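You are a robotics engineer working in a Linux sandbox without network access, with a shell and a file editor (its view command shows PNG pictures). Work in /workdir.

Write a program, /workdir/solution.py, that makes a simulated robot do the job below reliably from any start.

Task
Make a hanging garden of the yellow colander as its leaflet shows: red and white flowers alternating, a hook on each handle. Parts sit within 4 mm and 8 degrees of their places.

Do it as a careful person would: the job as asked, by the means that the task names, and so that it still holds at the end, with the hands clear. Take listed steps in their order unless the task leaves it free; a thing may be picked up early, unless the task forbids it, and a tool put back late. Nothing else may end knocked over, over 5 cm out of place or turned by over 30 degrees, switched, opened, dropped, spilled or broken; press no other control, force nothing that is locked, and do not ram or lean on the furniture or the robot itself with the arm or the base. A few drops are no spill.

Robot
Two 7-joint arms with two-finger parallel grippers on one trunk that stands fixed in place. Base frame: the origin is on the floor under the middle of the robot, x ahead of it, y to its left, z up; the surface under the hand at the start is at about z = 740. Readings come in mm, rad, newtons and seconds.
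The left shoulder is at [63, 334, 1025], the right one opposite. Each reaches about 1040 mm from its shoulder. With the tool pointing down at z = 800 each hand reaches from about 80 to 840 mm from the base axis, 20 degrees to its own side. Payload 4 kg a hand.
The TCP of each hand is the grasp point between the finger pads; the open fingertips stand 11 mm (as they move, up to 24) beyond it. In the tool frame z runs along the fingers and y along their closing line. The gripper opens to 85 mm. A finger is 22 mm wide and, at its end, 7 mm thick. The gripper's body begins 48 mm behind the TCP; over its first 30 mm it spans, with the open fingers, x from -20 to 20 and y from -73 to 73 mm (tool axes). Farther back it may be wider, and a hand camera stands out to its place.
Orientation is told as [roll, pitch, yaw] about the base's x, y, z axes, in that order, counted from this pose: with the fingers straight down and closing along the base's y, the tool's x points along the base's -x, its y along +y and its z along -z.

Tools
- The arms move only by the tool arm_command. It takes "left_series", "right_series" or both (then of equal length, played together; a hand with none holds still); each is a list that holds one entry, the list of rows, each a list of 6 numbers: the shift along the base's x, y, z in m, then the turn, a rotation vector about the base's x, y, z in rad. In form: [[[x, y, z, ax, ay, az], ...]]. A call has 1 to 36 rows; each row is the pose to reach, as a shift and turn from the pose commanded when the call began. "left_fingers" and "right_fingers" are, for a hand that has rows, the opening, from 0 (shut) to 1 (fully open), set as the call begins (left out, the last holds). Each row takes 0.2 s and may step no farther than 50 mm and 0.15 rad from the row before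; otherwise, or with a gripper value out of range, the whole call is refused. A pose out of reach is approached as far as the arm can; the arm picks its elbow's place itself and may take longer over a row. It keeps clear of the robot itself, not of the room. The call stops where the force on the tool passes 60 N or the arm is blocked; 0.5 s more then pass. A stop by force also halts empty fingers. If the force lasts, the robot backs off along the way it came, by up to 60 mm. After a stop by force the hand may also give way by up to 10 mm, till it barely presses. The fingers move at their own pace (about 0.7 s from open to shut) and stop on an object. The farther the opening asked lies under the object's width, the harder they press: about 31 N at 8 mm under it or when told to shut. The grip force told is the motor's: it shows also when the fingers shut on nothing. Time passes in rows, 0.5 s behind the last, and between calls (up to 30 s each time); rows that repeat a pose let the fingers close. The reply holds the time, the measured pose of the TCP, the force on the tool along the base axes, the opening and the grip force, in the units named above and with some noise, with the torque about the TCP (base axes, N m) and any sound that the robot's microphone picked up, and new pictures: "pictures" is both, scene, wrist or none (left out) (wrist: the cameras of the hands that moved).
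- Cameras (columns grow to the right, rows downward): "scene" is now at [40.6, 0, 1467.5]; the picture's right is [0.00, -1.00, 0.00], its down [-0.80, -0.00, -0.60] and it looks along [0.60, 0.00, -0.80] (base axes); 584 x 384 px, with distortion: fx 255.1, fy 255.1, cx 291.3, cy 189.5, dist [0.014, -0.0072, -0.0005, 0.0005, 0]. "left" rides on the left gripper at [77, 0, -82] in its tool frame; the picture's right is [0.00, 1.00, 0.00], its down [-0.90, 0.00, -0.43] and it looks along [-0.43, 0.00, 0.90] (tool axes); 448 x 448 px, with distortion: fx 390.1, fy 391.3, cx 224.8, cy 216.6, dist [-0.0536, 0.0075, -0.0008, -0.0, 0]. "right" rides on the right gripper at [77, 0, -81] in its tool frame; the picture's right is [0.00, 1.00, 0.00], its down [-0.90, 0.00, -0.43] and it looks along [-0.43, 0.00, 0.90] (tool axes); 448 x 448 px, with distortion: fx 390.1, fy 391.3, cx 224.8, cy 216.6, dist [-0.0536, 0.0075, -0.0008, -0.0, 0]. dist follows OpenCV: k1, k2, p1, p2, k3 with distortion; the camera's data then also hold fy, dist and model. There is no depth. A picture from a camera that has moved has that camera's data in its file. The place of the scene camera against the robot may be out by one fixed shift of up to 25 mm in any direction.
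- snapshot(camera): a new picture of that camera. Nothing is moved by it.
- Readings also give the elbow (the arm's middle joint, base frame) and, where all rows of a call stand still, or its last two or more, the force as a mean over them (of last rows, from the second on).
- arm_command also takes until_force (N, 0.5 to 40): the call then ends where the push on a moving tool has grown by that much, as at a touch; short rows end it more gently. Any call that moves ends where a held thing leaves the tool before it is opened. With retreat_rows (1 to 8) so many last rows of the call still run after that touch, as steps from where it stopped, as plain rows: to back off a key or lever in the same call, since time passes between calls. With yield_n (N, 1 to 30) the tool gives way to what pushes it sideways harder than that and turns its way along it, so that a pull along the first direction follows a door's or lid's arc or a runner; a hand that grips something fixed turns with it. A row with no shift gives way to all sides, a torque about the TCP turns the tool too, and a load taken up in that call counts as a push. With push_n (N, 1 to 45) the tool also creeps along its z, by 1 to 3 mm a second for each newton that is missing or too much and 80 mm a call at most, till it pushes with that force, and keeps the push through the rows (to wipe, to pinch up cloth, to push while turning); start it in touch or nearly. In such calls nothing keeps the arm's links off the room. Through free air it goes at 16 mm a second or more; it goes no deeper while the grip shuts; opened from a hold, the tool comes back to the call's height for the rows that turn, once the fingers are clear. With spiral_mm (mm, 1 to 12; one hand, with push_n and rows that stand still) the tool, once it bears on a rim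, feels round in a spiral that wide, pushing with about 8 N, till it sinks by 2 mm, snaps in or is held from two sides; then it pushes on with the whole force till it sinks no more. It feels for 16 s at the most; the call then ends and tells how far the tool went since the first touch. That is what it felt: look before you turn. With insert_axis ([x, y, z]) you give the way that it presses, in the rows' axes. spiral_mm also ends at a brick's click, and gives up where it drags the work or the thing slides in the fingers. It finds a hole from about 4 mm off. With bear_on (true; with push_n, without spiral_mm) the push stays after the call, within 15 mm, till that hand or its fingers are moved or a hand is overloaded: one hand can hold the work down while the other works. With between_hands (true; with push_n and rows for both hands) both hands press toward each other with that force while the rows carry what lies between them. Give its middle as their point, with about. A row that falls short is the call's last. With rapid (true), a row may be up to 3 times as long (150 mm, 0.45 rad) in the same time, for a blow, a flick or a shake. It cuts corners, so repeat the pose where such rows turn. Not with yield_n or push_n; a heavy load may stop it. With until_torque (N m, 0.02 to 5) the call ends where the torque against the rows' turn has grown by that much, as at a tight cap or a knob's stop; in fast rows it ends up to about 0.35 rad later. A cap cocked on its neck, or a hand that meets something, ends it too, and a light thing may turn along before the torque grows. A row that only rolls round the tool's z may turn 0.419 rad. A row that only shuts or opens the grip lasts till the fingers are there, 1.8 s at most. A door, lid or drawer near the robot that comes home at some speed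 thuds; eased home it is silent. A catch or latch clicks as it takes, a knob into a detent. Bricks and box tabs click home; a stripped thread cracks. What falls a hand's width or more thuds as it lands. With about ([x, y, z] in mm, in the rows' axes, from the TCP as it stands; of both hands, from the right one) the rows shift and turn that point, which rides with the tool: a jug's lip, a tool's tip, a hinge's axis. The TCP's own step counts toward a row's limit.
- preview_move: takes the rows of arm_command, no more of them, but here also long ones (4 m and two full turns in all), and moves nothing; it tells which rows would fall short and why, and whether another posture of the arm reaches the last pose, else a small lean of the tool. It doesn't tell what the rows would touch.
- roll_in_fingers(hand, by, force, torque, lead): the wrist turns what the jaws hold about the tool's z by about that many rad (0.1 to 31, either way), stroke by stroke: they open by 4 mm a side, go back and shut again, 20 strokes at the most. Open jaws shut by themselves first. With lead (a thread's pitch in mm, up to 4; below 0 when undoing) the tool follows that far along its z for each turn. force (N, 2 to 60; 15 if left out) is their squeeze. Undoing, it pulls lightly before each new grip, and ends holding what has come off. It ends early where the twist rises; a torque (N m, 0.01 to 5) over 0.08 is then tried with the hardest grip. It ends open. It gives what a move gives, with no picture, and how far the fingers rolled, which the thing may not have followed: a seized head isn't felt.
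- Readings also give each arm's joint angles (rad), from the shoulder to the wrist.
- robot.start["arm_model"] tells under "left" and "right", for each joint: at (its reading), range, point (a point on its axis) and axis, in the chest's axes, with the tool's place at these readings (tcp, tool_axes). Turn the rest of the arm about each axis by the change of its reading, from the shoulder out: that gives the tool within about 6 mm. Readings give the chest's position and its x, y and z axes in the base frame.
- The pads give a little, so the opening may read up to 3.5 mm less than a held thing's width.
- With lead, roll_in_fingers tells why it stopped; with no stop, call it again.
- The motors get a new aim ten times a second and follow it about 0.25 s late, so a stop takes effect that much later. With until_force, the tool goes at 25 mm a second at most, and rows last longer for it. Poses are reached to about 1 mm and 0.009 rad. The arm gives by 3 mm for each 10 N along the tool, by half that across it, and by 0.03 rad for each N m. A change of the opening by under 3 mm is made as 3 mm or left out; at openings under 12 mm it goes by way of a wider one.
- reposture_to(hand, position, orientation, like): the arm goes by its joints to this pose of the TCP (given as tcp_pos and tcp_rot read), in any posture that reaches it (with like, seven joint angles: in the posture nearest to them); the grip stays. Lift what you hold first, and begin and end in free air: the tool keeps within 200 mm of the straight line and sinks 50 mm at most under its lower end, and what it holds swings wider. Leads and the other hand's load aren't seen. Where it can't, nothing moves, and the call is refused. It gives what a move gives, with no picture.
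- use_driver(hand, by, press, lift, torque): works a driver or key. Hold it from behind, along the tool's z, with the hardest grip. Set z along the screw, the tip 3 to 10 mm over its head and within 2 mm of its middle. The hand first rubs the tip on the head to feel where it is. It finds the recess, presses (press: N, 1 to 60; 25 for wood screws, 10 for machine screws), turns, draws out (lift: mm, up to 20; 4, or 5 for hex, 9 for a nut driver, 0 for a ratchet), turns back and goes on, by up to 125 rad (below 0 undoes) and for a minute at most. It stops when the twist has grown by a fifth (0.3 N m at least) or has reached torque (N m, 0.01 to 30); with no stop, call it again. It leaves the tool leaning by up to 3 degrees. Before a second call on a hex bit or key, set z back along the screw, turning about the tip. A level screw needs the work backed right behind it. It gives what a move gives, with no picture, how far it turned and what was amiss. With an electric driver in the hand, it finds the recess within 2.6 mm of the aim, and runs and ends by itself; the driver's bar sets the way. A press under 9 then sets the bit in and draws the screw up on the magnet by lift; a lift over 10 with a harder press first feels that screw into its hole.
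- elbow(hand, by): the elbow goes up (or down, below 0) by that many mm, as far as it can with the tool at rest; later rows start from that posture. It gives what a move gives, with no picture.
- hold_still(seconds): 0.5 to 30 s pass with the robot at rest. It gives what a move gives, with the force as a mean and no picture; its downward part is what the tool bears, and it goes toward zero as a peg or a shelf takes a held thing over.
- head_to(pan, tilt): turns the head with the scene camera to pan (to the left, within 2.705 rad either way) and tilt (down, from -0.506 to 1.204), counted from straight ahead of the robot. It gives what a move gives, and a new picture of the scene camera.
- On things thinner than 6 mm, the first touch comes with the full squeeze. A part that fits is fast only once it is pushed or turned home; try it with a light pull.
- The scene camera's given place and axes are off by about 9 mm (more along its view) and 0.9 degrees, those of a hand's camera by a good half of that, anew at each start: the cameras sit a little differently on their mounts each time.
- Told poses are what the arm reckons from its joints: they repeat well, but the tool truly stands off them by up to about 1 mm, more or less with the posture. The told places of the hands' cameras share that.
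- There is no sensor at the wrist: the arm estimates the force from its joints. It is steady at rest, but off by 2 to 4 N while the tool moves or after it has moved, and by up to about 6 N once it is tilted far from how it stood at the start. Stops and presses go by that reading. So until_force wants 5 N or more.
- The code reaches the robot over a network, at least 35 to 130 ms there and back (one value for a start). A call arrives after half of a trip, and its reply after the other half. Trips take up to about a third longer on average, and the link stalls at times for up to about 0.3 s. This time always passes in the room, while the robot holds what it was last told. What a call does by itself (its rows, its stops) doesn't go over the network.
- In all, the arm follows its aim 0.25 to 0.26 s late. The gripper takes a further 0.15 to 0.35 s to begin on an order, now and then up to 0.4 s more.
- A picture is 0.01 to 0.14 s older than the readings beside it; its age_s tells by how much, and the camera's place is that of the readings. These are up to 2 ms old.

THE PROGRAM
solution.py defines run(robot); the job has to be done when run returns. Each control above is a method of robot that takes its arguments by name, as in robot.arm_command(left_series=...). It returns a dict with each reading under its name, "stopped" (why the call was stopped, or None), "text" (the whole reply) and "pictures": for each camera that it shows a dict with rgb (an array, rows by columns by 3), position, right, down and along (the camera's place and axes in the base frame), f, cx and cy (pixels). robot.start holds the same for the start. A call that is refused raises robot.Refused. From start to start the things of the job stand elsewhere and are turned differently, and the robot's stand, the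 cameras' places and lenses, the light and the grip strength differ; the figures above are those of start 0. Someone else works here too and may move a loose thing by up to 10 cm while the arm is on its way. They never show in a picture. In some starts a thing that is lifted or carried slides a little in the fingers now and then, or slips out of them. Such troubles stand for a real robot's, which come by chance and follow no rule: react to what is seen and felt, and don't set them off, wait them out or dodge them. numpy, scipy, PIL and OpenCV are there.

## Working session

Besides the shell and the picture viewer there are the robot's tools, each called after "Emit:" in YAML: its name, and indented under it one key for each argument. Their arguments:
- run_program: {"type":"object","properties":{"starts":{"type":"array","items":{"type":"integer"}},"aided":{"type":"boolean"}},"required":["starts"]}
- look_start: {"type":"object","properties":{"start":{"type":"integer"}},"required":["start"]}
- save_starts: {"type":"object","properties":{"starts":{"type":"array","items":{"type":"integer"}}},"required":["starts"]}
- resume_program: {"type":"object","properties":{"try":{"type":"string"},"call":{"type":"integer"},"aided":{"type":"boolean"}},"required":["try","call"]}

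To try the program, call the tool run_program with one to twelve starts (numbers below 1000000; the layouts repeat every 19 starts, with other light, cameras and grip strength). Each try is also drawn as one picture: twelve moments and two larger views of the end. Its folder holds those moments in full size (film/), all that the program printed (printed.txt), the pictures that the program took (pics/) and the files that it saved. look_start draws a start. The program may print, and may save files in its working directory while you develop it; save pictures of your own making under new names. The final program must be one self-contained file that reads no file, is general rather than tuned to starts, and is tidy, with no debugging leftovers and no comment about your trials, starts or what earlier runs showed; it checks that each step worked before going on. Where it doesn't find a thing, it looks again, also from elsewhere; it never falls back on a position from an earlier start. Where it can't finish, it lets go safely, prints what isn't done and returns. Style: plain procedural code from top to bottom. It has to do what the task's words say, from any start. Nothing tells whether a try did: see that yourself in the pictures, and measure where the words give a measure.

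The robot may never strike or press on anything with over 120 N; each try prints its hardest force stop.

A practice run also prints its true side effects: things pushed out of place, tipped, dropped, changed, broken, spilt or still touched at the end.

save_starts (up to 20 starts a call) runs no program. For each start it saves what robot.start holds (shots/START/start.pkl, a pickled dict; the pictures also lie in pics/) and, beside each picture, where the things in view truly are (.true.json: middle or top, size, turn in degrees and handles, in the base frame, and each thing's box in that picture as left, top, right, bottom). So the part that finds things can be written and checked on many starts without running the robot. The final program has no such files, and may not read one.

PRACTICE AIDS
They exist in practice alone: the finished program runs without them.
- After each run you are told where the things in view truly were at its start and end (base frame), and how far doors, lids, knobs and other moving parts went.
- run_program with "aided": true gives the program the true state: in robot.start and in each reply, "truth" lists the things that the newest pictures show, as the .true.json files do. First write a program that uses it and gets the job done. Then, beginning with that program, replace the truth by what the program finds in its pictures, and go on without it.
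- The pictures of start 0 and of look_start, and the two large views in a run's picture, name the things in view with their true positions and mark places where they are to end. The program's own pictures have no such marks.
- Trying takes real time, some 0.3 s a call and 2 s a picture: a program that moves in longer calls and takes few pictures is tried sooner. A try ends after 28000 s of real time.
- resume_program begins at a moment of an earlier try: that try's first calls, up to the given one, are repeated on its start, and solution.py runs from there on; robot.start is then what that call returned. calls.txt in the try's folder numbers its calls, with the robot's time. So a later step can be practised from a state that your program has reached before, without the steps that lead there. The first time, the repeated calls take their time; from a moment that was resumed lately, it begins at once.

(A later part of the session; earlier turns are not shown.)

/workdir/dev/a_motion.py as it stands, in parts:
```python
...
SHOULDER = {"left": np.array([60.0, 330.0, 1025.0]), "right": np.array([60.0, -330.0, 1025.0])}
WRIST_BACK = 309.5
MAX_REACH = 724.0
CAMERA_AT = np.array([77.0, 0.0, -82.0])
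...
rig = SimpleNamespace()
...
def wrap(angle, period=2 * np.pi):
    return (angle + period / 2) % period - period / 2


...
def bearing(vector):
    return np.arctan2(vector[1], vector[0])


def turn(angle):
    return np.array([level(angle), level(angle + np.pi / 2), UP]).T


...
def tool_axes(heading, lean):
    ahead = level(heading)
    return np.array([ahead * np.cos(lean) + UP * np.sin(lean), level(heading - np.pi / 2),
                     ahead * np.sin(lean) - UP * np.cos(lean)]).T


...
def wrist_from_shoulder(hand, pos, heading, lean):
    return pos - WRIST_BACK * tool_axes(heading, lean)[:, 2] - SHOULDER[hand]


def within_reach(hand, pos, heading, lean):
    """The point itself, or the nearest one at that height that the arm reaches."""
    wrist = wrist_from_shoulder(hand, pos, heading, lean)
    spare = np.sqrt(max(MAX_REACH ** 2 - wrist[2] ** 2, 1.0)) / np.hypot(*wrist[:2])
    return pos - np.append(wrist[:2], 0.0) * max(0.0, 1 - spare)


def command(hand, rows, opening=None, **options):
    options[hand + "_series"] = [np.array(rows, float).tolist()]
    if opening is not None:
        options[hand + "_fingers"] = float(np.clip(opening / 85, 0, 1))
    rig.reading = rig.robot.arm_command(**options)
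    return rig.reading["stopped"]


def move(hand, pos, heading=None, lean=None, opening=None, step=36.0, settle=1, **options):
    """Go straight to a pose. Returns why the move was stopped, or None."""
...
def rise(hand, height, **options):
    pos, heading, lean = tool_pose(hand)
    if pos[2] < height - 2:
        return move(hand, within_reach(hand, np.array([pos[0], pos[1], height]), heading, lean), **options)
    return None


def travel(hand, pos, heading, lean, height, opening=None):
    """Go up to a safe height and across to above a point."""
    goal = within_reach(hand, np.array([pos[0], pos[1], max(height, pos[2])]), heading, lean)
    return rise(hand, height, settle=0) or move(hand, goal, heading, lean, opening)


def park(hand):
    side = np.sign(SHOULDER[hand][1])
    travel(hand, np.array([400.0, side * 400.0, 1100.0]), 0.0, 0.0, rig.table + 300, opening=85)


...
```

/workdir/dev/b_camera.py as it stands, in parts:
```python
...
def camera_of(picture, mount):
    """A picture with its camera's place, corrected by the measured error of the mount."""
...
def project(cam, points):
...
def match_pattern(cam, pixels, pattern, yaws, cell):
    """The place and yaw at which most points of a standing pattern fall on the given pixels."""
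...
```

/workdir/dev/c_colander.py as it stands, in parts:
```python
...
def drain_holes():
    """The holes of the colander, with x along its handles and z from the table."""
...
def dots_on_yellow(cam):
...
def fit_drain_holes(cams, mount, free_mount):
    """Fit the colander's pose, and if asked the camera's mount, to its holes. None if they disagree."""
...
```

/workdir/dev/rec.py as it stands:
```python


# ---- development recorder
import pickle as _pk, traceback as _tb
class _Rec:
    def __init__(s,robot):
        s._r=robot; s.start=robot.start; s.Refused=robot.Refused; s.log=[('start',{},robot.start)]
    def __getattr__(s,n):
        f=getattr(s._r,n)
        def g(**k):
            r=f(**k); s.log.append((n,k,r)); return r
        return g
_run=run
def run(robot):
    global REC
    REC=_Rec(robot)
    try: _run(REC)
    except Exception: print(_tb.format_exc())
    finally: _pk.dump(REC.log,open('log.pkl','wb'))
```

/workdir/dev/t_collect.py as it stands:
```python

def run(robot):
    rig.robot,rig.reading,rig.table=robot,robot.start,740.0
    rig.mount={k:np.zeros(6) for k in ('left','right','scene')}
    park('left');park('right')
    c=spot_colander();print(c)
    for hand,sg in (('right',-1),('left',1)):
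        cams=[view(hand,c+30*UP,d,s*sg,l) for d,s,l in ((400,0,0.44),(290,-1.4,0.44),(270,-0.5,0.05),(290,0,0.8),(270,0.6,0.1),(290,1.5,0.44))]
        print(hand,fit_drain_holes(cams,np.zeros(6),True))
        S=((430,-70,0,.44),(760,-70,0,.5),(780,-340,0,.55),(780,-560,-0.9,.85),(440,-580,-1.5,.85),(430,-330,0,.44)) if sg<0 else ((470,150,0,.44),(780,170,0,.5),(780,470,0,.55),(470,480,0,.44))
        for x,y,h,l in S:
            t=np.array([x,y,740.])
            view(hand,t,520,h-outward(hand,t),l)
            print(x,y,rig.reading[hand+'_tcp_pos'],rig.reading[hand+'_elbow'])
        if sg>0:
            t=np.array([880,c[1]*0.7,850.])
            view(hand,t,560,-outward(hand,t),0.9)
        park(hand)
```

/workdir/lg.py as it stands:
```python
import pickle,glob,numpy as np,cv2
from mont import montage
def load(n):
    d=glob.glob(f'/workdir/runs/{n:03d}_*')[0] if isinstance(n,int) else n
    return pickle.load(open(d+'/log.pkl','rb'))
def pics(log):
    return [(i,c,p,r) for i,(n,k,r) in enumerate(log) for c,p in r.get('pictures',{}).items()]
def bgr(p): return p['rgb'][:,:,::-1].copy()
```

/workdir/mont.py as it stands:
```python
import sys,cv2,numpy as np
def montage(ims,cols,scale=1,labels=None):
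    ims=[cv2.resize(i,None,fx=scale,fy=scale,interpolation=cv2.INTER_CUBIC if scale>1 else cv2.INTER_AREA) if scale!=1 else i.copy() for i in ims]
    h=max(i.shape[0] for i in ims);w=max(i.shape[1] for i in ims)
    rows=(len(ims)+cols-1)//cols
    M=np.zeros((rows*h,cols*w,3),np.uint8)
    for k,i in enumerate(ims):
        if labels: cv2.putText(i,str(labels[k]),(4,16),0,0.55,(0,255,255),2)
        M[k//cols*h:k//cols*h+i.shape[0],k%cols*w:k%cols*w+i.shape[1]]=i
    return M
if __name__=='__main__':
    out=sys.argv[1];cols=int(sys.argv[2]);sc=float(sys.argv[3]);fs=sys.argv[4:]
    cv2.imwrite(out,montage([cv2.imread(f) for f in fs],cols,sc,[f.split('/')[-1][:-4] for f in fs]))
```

```bash
cd /workdir/dev; python - <<'E'
s=open('a_motion.py').read()
s=s.replace('''WRIST_BACK = 309.5
''','''UPPER_ARM, FOREARM, WRIST_BACK = 420.8, 314.4, 309.5
''')
s=s.replace('''def command(hand''','''def elbow_up(hand, pos, heading, lean):
    """Joint angles for a pose with the elbow right above the line from shoulder to wrist."""
    wrist = wrist_from_shoulder(hand, pos, heading, lean)
    span = np.linalg.norm(wrist)
    bend = np.arccos(np.clip((span ** 2 - UPPER_ARM ** 2 - FOREARM ** 2) / (2 * UPPER_ARM * FOREARM), -1, 1))
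    slant = np.arccos(wrist[2] / span) - np.arctan2(FOREARM * np.sin(bend), UPPER_ARM + FOREARM * np.cos(bend))
    forearm = Rotation.from_euler("ZY", [bearing(wrist), slant + bend]).as_matrix()
    tool = forearm.T @ tool_axes(heading, lean) @ turn(np.pi)
    twist = wrap(bearing(tool[:, 2]), np.pi)
    tool = turn(-twist) @ tool
    side = np.sign(SHOULDER[hand][1])
    return np.array([-side * bearing(wrist), slant, 0.0, bend, side * twist, np.arctan2(tool[0, 2], tool[2, 2]),
                     side * np.arctan2(tool[1, 0], tool[1, 1])])


def command(hand''')
s=s.replace('''def travel(hand, pos, heading, lean, height, opening=None):
    """Go up to a safe height and across to above a point."""
    goal = within_reach(hand, np.array([pos[0], pos[1], max(height, pos[2])]), heading, lean)
    return rise(hand, height, settle=0) or move(hand, goal, heading, lean, opening)
''','''def swing(hand, pos, heading, lean):
    """Go to a pose through free air by the joints, which keeps the elbow from wandering."""
    angles = Rotation.from_matrix(tool_axes(heading, lean) @ np.diag([-1.0, 1.0, -1.0])).as_euler("xyz")
    try:
        rig.reading = rig.robot.reposture_to(hand=hand, position=pos.tolist(), orientation=angles.tolist(),
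                                             like=elbow_up(hand, pos, heading, lean).tolist())
    except rig.robot.Refused as e:
        print('REFUSED',e)
        return move(hand, pos, heading, lean)
    return rig.reading["stopped"]


def travel(hand, pos, heading, lean, height):
    """Go up to a safe height and across to above a point."""
    goal = within_reach(hand, np.array([pos[0], pos[1], max(height, pos[2])]), heading, lean)
    return rise(hand, height, settle=0) or swing(hand, goal, heading, lean)
''')
s=s.replace(', opening=85)',')')
open('a_motion.py','w').write(s)
E
cat > /tmp/t.py <<'E'
exec(open('/workdir/dev/a_motion.py').read())
np.set_printoptions(precision=2,suppress=True)
print(elbow_up('right',np.array([702.3,-340,1147.7]),0,.56),'[0.13 .4 .25 1.18 -.17 1.02 .13]')
print(elbow_up('right',np.array([597.9,19.9,934.3]),0,.1),'[0.61  0.82  0.01  0.98  0.04  1.26 -0.61]')
print(elbow_up('right',np.array([554.3,45.8,953.6]),2.24-np.pi,.44),'[ 1.    0.89  0.38  0.9   0.14  1.43 -1.67]')
print(elbow_up('left',np.array([400,400,1100.]),0,0),'[-0.047, 0.08, 0.176, 1.602, -0.016, 1.463, 0.223]')
E
python /tmp/t.py
sed -i 's/print(x,y,rig.reading.*$/pass/; s/print(hand,fit_drain_holes(cams,np.zeros(6),True))/print(hand,fit_drain_holes(cams,np.zeros(6),True)[0])/' t_collect.py
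cat a_motion.py b_camera.py c_colander.py t_collect.py rec.py > ../solution.py
```

```text
[-0.02  0.4   0.    1.18 -0.01  1.    0.02] [0.13 .4 .25 1.18 -.17 1.02 .13]
[ 0.6   0.83  0.    0.96  0.06  1.27 -0.62] [0.61  0.82  0.01  0.98  0.04  1.26 -0.61]
[ 0.86  0.88  0.    0.89  0.43  1.48 -1.82] [ 1.    0.89  0.38  0.9   0.14  1.43 -1.67]
[-0.2   0.08  0.    1.6   0.    1.46  0.2 ] [-0.047, 0.08, 0.176, 1.602, -0.016, 1.463, 0.223]
```

Emit:
run_program:
  starts: [115,111]

```text
start 115: the program ran to its end; ended at 46 s after 17 calls; force stops 0; side effects: none; picture: runs/012_start115/film.png
truly, at the start (base frame, mm): yellow colander middle [546.0, 30.0, 805.0], turned -81.0 degrees; cork pot disc middle [528.0, 359.0, 751.0], turned 104.0 degrees; clay watering cup middle [800.0, 347.0, 780.0], turned 60.0 degrees; round drain pad middle [890.0, 322.0, 750.0], turned -141.0 degrees; white flower plug middle [855.0, -310.0, 788.0], turned -58.0 degrees; red flower plug middle [431.0, -418.0, 788.0], turned -167.0 degrees; little clay pot middle [524.0, -198.0, 767.0], turned -85.0 degrees; white flower plug middle [450.0, -294.0, 788.0], turned -71.0 degrees; little clay pot middle [665.0, -516.0, 767.0], turned -43.0 degrees; red flower plug middle [576.0, -558.0, 788.0], turned -39.0 degrees; little clay pot middle [532.0, -311.0, 767.0], turned -78.0 degrees; large steel hook middle [756.0, -294.0, 770.0], turned -92.0 degrees; little clay pot middle [716.0, -184.0, 767.0], turned 51.0 degrees; red flower plug middle [628.0, -204.0, 788.0], turned 127.0 degrees; little clay pot middle [644.0, -293.0, 767.0], turned -97.0 degrees; little clay pot middle [403.0, -202.0, 767.0], turned 1.0 degrees
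truly, at the end (base frame, mm): yellow colander middle [588.0, -12.0, 805.0], turned -81.0 degrees; cork pot disc middle [528.0, 359.0, 751.0], turned 104.0 degrees; clay watering cup middle [800.0, 347.0, 780.0], turned 60.0 degrees; round drain pad middle [890.0, 322.0, 750.0], turned -141.0 degrees; little clay pot middle [524.0, -198.0, 767.0], turned -85.0 degrees; white flower plug middle [450.0, -294.0, 788.0], turned -71.0 degrees; little clay pot middle [532.0, -311.0, 767.0], turned -78.0 degrees; little clay pot middle [716.0, -184.0, 767.0], turned 51.0 degrees; red flower plug middle [628.0, -204.0, 788.0], turned 127.0 degrees; little clay pot middle [644.0, -293.0, 767.0], turned -97.0 degrees; little clay pot middle [403.0, -202.0, 767.0], turned 1.0 degrees; white flower plug middle [547.0, -405.0, 788.0], turned 80.0 degrees; parsley plug middle [504.0, 579.0, 799.0], turned -90.0 degrees; colander leaflet middle [896.0, 16.0, 873.0], turned -90.0 degrees; basil plug middle [594.0, 579.0, 803.0], turned -90.0 degrees; white herb tin middle [504.0, 667.0, 780.0], turned -90.0 degrees
[549.43807582  28.78943945 740.        ]
Traceback (most recent call last):
  File "solution.py", line 357, in run
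    try: _run(REC)
         ~~~~^^^^^
  File "solution.py", line 331, in run
    print(hand,fit_drain_holes(cams,np.zeros(6),True)[0])
               ~~~~~~~~~~~~~~~~~~~~~~~~~~~~~~~~~~~~~~^^^
TypeError: 'NoneType' object is not subscriptable

start 111: the program ran to its end; ended at 46 s after 17 calls; force stops 0; side effects: none; picture: runs/012_start111/film.png
truly, at the start (base frame, mm): yellow colander middle [506.0, 252.0, 805.0], turned -8.0 degrees; blue cup stopper middle [720.0, 427.0, 756.0], turned -107.0 degrees; cork pot disc middle [546.0, 545.0, 751.0], turned 89.0 degrees; clay watering cup middle [717.0, 258.0, 780.0], turned 64.0 degrees; round drain pad middle [714.0, 351.0, 750.0], turned 95.0 degrees; white flower plug middle [639.0, -340.0, 788.0], turned 14.0 degrees; red flower plug middle [582.0, -96.0, 788.0], turned 0.0 degrees; little clay pot middle [511.0, -177.0, 767.0], turned -139.0 degrees; white flower plug middle [744.0, -388.0, 788.0], turned -175.0 degrees; little clay pot middle [550.0, 6.0, 767.0], turned -78.0 degrees; red flower plug middle [736.0, -193.0, 788.0], turned 103.0 degrees; little clay pot middle [709.0, -51.0, 767.0], turned -110.0 degrees; large steel hook middle [831.0, -120.0, 770.0], turned -66.0 degrees; little clay pot middle [619.0, -171.0, 767.0], turned 169.0 degrees; red flower plug middle [440.0, -62.0, 788.0], turned -140.0 degrees; little clay pot middle [700.0, 33.0, 767.0], turned 80.0 degrees
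truly, at the end (base frame, mm): yellow colander middle [506.0, 252.0, 805.0], turned -8.0 degrees; blue cup stopper middle [720.0, 427.0, 756.0], turned -107.0 degrees; cork pot disc middle [546.0, 545.0, 751.0], turned 89.0 degrees; clay watering cup middle [717.0, 258.0, 780.0], turned 64.0 degrees; round drain pad middle [714.0, 351.0, 750.0], turned 95.0 degrees; white flower plug middle [639.0, -340.0, 788.0], turned 14.0 degrees; white flower plug middle [744.0, -388.0, 788.0], turned -175.0 degrees; little clay pot middle [550.0, 6.0, 767.0], turned -78.0 degrees; red flower plug middle [736.0, -193.0, 788.0], turned 103.0 degrees; large steel hook middle [831.0, -120.0, 770.0], turned -66.0 degrees; little clay pot middle [619.0, -171.0, 767.0], turned 169.0 degrees; red flower plug middle [440.0, -62.0, 788.0], turned -140.0 degrees; little clay pot middle [700.0, 33.0, 767.0], turned 80.0 degrees; little clay pot middle [402.0, 51.0, 767.0], turned -57.0 degrees; white flower plug middle [493.0, -334.0, 788.0], turned 8.0 degrees; colander leaflet middle [877.0, 173.0, 873.0], turned -86.0 degrees
[507.34760551 255.17537107 740.        ]
Traceback (most recent call last):
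  File "solution.py", line 357, in run
    try: _run(REC)
         ~~~~^^^^^
  File "solution.py", line 331, in run
    print(hand,fit_drain_holes(cams,np.zeros(6),True)[0])
               ~~~~~~~~~~~~~~~~~~~~~~~~~~~~~~~~~~~~~~^^^
TypeError: 'NoneType' object is not subscriptable
```

```bash
cd /workdir; python - <<'E'
from lg import *
np.set_printoptions(precision=2,suppress=True,linewidth=200)
ims=[]
for d in ('runs/012_start115','runs/012_start111'):
    log=load(d)
    for i,(n,k,r) in enumerate(log[:33]):
        if n in('arm_command','reposture_to'): print(i,n,r['time_s'],np.array(k.get('position',0)),r['right_tcp_pos'],np.array(r['right_tcp_rot']),np.array(r['right_joint angles']),np.array(k.get('like',0)),r['stopped'])
    print([r['text'][-400:] for n,k,r in log if n=='reposture_to'][-1])
    ims+=[bgr(p) for i,c,p,r in pics(log)[4:]]
    print([(p['age_s'],r['time_s'],r['right_tcp_pos']) for i,c,p,r in pics(log)[4:]])
cv2.imwrite('v/sv.png',montage(ims,6,0.7))
E
```

```text
1 reposture_to 7.2 [ 400.  400. 1100.] [413.4, -200.8, 1147.6] [0. 0. 0.] [-0.3   0.23 -0.86  1.35  0.18  1.64  2.61] [-0.2   0.08  0.    1.6   0.    1.46  0.2 ] None
2 reposture_to 14.9 [ 400. -400. 1100.] [399.3, -400.1, 1099.7] [ 0.    0.   -3.14] [-0.25  0.08 -0.04  1.6   0.01  1.46  0.2 ] [-0.2   0.08  0.    1.6  -0.    1.46  0.2 ] None
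4 reposture_to 18.9 [ 522.85    9.3  1063.07] [522.5, 9.7, 1062.8] [ 0.    0.44 -2.51] [ 0.6   0.33 -0.05  1.5   0.03  0.87 -0.02] [ 0.63  0.33  0.    1.49 -0.    0.88  0.  ] None
6 reposture_to 24.8 [564.34  -1.16 953.05] [564.9, -1.6, 953.4] [-0.    0.44 -1.11] [ 0.33  0.8  -0.05  1.05 -0.41  1.36  1.76] [ 0.36  0.79  0.    1.06 -0.45  1.36  1.79] None
8 reposture_to 29.3 [562.58  56.83 933.56] [562.5, 56.6, 933.8] [ 0.    0.05 -2.01] [ 0.64  0.83 -0.    0.94 -0.02  1.32  0.5 ] [ 0.64  0.84  0.    0.94 -0.02  1.32  0.49] None
10 reposture_to 34.7 [472.18 -27.85 929.53] [472.2, -27.8, 929.4] [ 0.    0.8  -2.51] [ 0.64  0.34  0.    2.31 -0.01 -0.3   0.01] [ 0.63  0.34  0.    2.31 -0.   -0.31  0.  ] None
12 arm_command 35.5 0 [472.2, -27.9, 935.1] [-0.01  0.8  -2.52] [ 0.62  0.32 -0.01  2.3   0.   -0.29 -0.  ] 0 None
13 reposture_to 40.6 [572.18  29.53 934.91] [572.6, 30.0, 934.5] [-0.01  0.1  -3.11] [ 0.64  0.78  0.01  1.05  0.05  1.22 -0.61] [ 0.64  0.78  0.    1.05  0.06  1.23 -0.63] None
15 arm_command 41.4 0 [572.4, 29.3, 953.6] [ 0.    0.1  -3.11] [ 0.65  0.77  0.02  1.01  0.05  1.28 -0.61] 0 None
16 reposture_to 45.6 [527.8   54.31 953.05] [528.2, 54.7, 953.1] [-0.    0.44  2.27] [ 0.92  0.83  0.04  0.97  0.4   1.43 -1.83] [ 0.9   0.84  0.    0.97  0.43  1.44 -1.85] None
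 953.1]
right_tcp_rot: [-0.002, 0.436, 2.272]
right_contact_force: [1.1, 0.7, 0.7]
right_moment: [0.04, 0.32, -0.31]
right_opening: 85.1
right_gripper_force: 0.0
right_joint angles: [0.918, 0.834, 0.042, 0.972, 0.401, 1.431, -1.833]
right_elbow: [254.2, -86.0, 1307.0]
chest position: [0.2, -0.1, 1024.7]
chest axes: [[1.0, 0.0, 0.0], [0.0, 1.0, 0.0], [0.0, 0.0, 1.0]]
head pan, tilt: [-0.002, 0.948]Traceback (most recent call last):
  File "<stdin>", line 10, in <module>
KeyError: 'time_s'
```

View /workdir/v/sv.png

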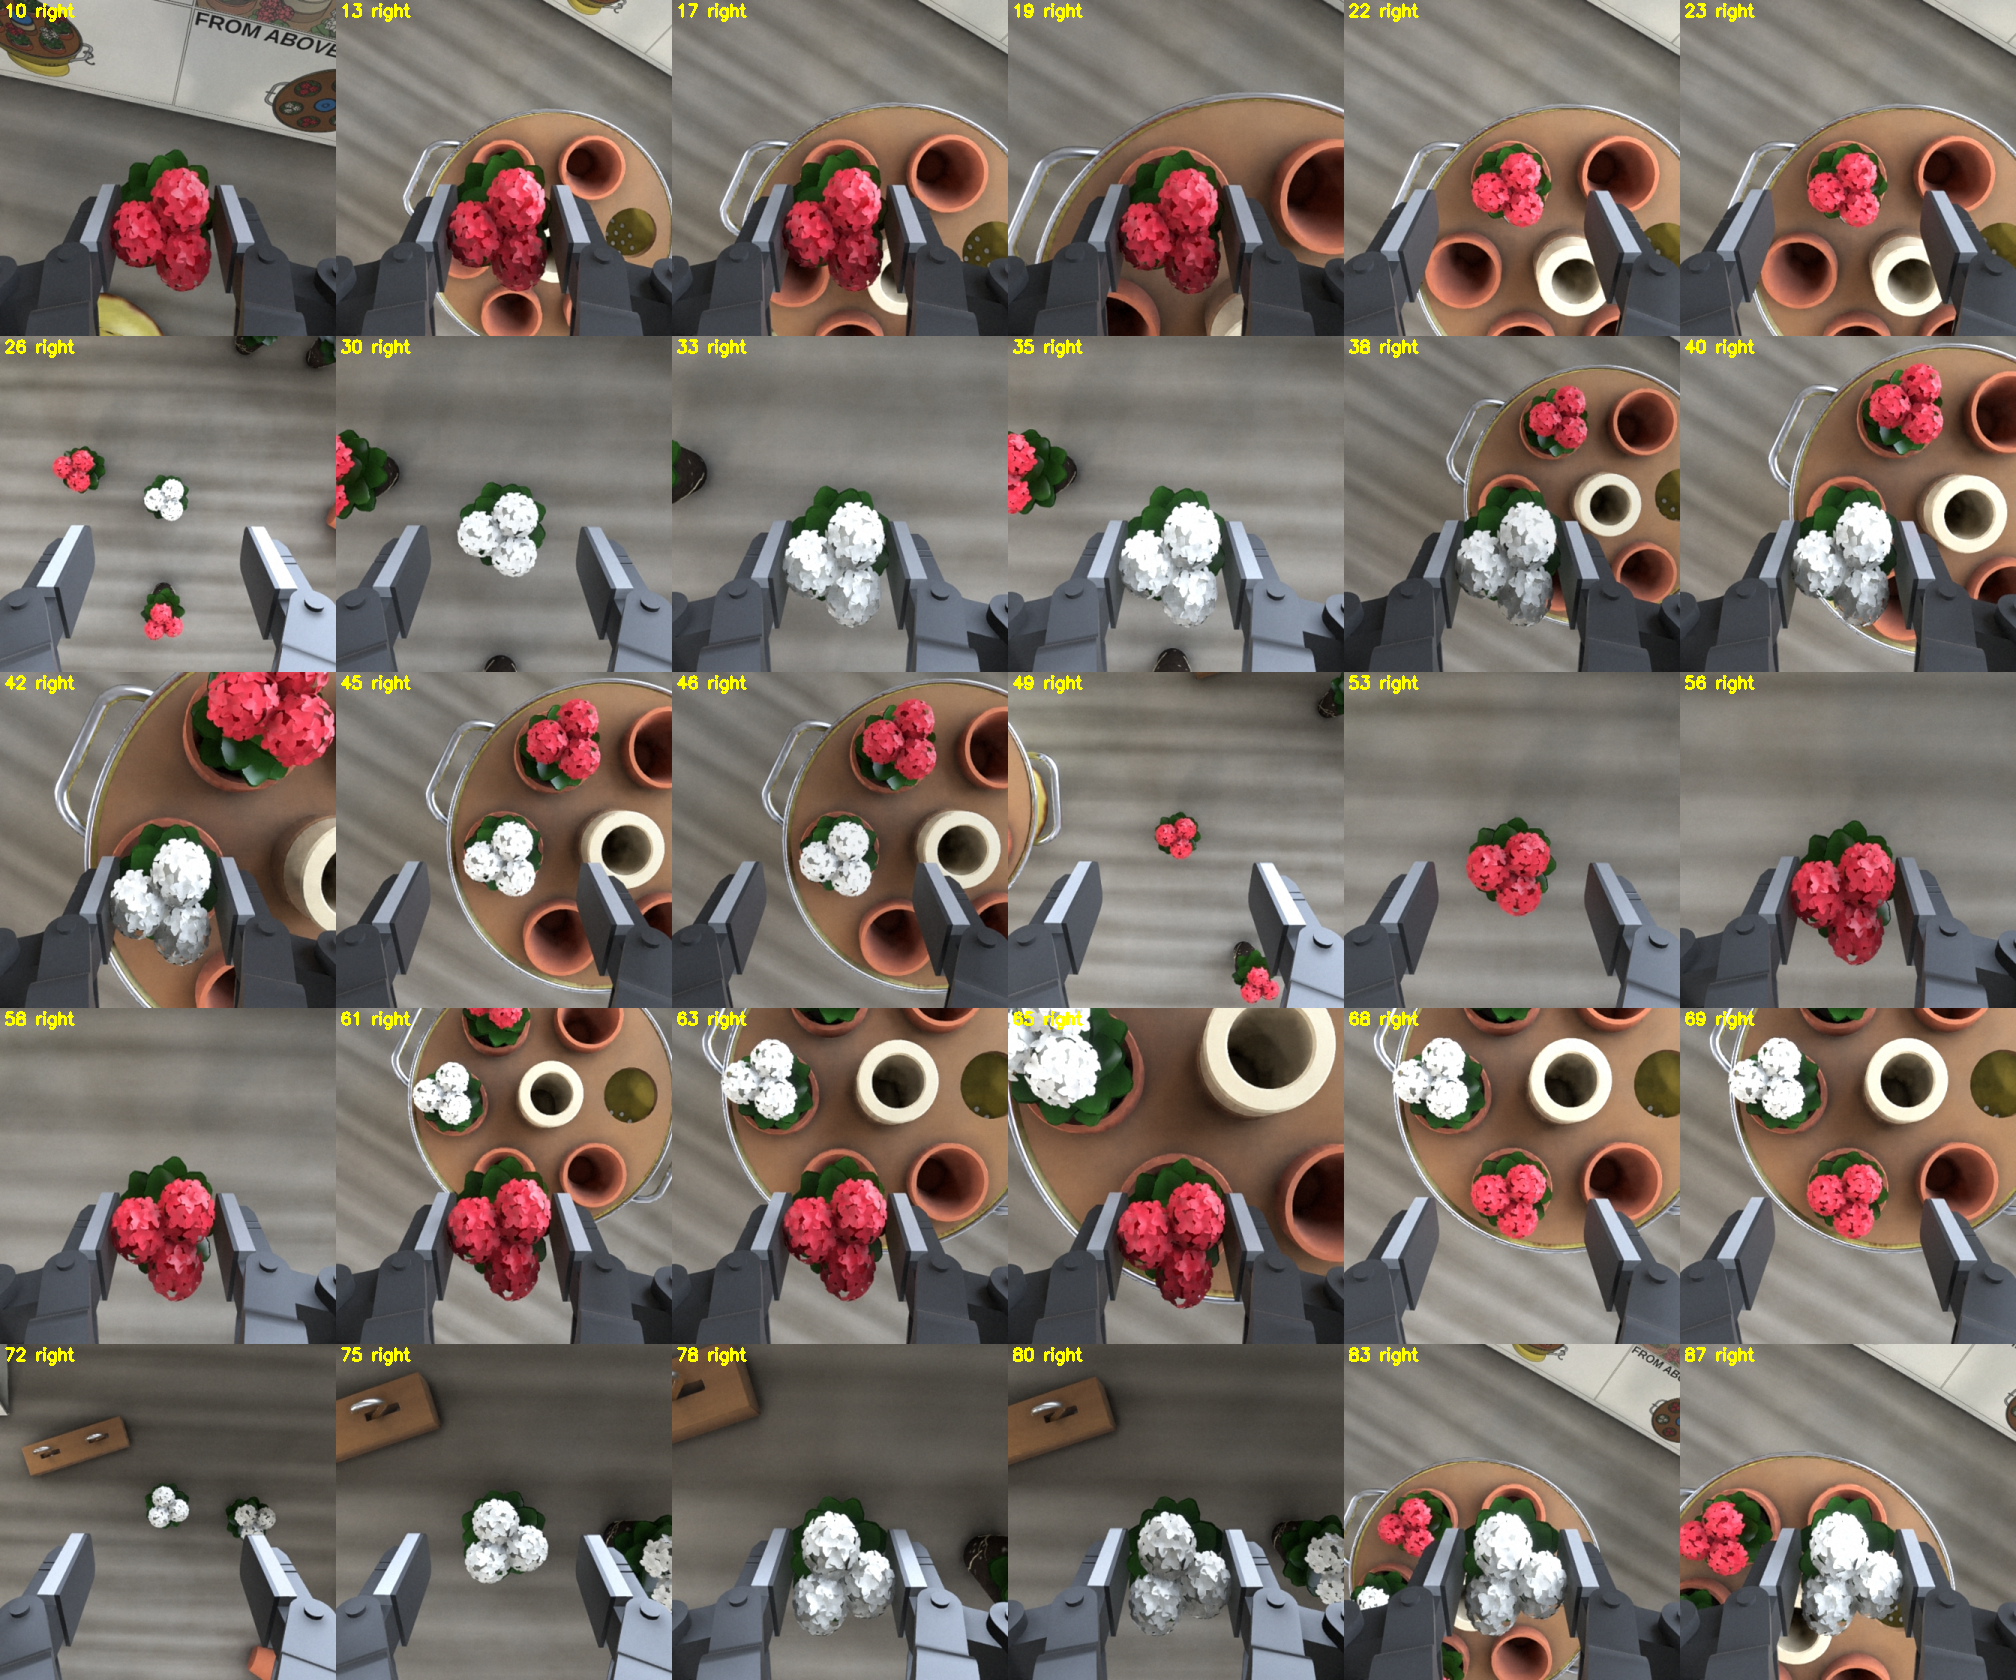

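```bash
cd /workdir; cat > ld.py <<'E'
import sys,glob
from lg import *
np.set_printoptions(precision=2,suppress=True,linewidth=200)
for f in sorted(glob.glob('/workdir/dev/[a-n]_*.py')): exec(compile(open(f).read(),f,'exec'))
rig.table=740.
E
python - <<'E'
from ld import *
ims=[]
for d in ('runs/012_start115','runs/012_start111'):
    log=load(d)
    P=pics(log)[4:]
    ims+=[bgr(p) for i,c,p,r in P]
    for i,c,p,r in P:
        cam=camera_of(p,np.zeros(6))
        print(i,p['age_s'],list(r.keys())[:4],len(dots_on_yellow(cam)),fit_drain_holes([cam],np.zeros(6),False))
cv2.imwrite('v/sv.png',montage(ims,6,0.7))
E
```

```text
5 0.111 ['stopped', 'text', 'taken', 'pictures'] 137 (array([546.28,  37.73, 738.61]), np.float64(0.6861678595331899), array([], dtype=float64), np.float64(0.14405933536734578), [133])
7 0.121 ['stopped', 'text', 'taken', 'pictures'] 137 (array([538.56,  30.94, 738.83]), np.float64(0.6864789833902304), array([], dtype=float64), np.float64(0.19176805092235494), [132])
9 0.13 ['stopped', 'text', 'taken', 'pictures'] 137 (array([542.1 ,  35.32, 736.99]), np.float64(0.6866089441412636), array([], dtype=float64), np.float64(0.2961087207364073), [129])
11 0.109 ['stopped', 'text', 'taken', 'pictures'] 120 (array([588.48,  -4.57, 740.77]), np.float64(0.6861821292031905), array([], dtype=float64), np.float64(0.2831672773280928), [116])
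14 0.133 ['stopped', 'text', 'taken', 'pictures'] 117 (array([592.3 ,  -5.85, 737.26]), np.float64(0.6855385047272494), array([], dtype=float64), np.float64(0.2206657990177), [113])
17 0.123 ['stopped', 'text', 'taken', 'pictures'] 120 (array([596.56, -11.19, 739.21]), np.float64(0.6866503554226572), array([], dtype=float64), np.float64(0.21229888820966608), [118])
5 0.12 ['stopped', 'text', 'taken', 'pictures'] 110 (array([503.86, 248.85, 726.06]), np.float64(0.9211661743971098), array([], dtype=float64), np.float64(0.10531689131057975), [107])
7 0.133 ['stopped', 'text', 'taken', 'pictures'] 129 None
9 0.134 ['stopped', 'text', 'taken', 'pictures'] 126 None
11 0.135 ['stopped', 'text', 'taken', 'pictures'] 142 None
14 0.121 ['stopped', 'text', 'taken', 'pictures'] 139 None
17 0.118 ['stopped', 'text', 'taken', 'pictures'] 131 None
```

View /workdir/v/sv.png

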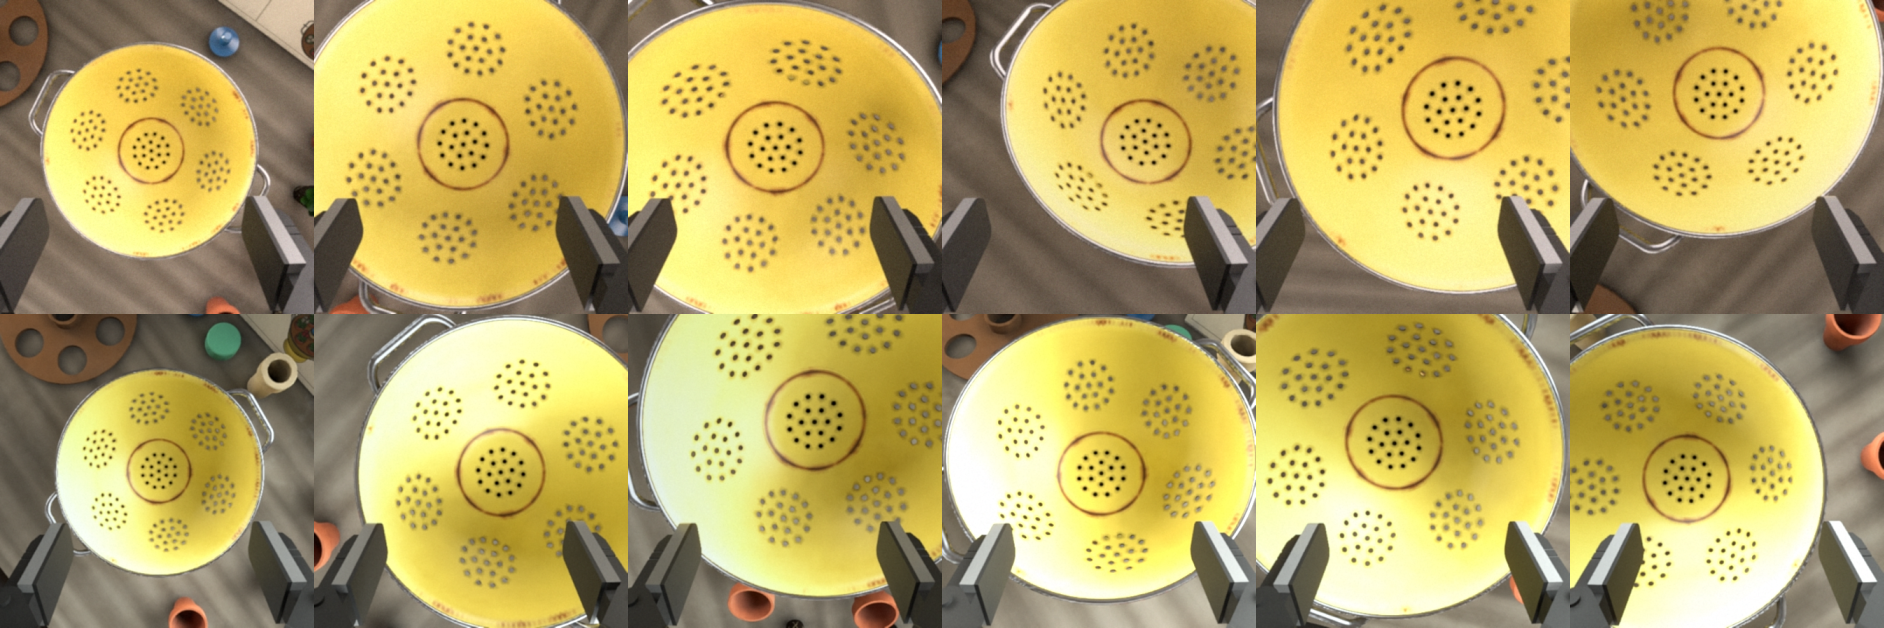

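```bash
cd /workdir; cat > /tmp/t.py <<'E'
from ld import *
def dark_dots(cam):
    bright = cv2.GaussianBlur(cam.rgb[..., :2].astype(np.float32).mean(2), (0, 0), 0.8)
    around = cv2.morphologyEx(bright, cv2.MORPH_CLOSE, cv2.getStructuringElement(cv2.MORPH_ELLIPSE, (19, 19)))
    depth = (around - bright) / np.maximum(around, 50)
    count, labels, stats, _ = cv2.connectedComponentsWithStats(((depth > 0.2) & (around > 80)).astype(np.uint8))
    dots = [i for i in range(1, count) if 4 <= stats[i, 4] <= 220 and max(stats[i, 2:4]) <= 18
            and stats[i, 4] > 0.45 * stats[i, 2] * stats[i, 3]]
    return np.array(ndimage.center_of_mass(np.clip(depth - 0.15, 0, 0.3), labels, dots)).reshape(-1, 2)[:, ::-1]
log=load('runs/012_start111');ims=[]
for i,c,p,r in pics(log)[4:]:
    cam=camera_of(p,np.zeros(6)); d=dots_on_yellow(cam); im=cv2.resize(bgr(p),None,fx=1.5,fy=1.5)
    o,y=match_pattern(cam,d,drain_holes(),np.arange(0,np.pi/3,.03),2.5);print(o,y,len(d),len(dark_dots(cam)))
    for q in d: cv2.circle(im,tuple(int(v) for v in q*1.5),7,(255,0,0),1)
    for q in project(cam,drain_holes()@turn(y).T+o): cv2.circle(im,tuple(int(v) for v in q*1.5),1,(0,0,255),-1)
    ims.append(im)
cv2.imwrite('v/sv.png',montage(ims,3,1))
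E
PYTHONPATH=. python /tmp/t.py
```

```text
Traceback (most recent call last):
  File "/tmp/t.py", line 1, in <module>
    from ld import *
  File "/workdir/ld.py", line 2, in <module>
    from lg import *
  File "/workdir/lg.py", line 1, in <module>
    import pickle,glob,numpy as np,cv2
ModuleNotFoundError: No module named 'cv2'
```

View /workdir/v/sv.png

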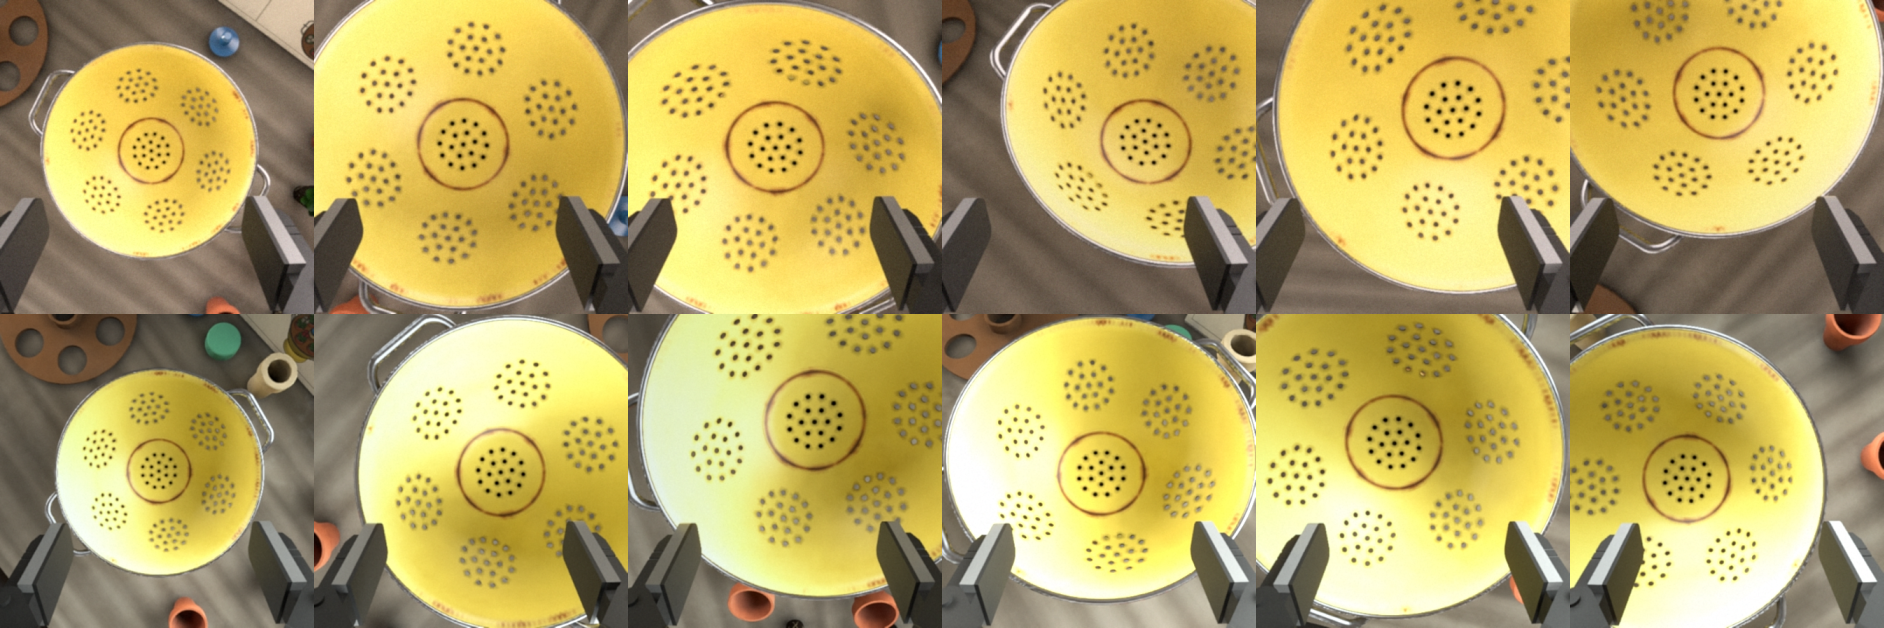

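```bash
cd /workdir; python - < /tmp/t.py
```

```text
[503.21 248.57 740.  ] 0.9299999999999999 110 156
[509.05 250.97 740.  ] 0.8099999999999999 129 140
[505.79 245.95 740.  ] 0.0 126 135
[499.03 251.14 740.  ] 0.9299999999999999 142 159
[489.03 249.27 740.  ] 0.9299999999999999 139 162
[500.58 253.79 740.  ] 0.0 131 149
```

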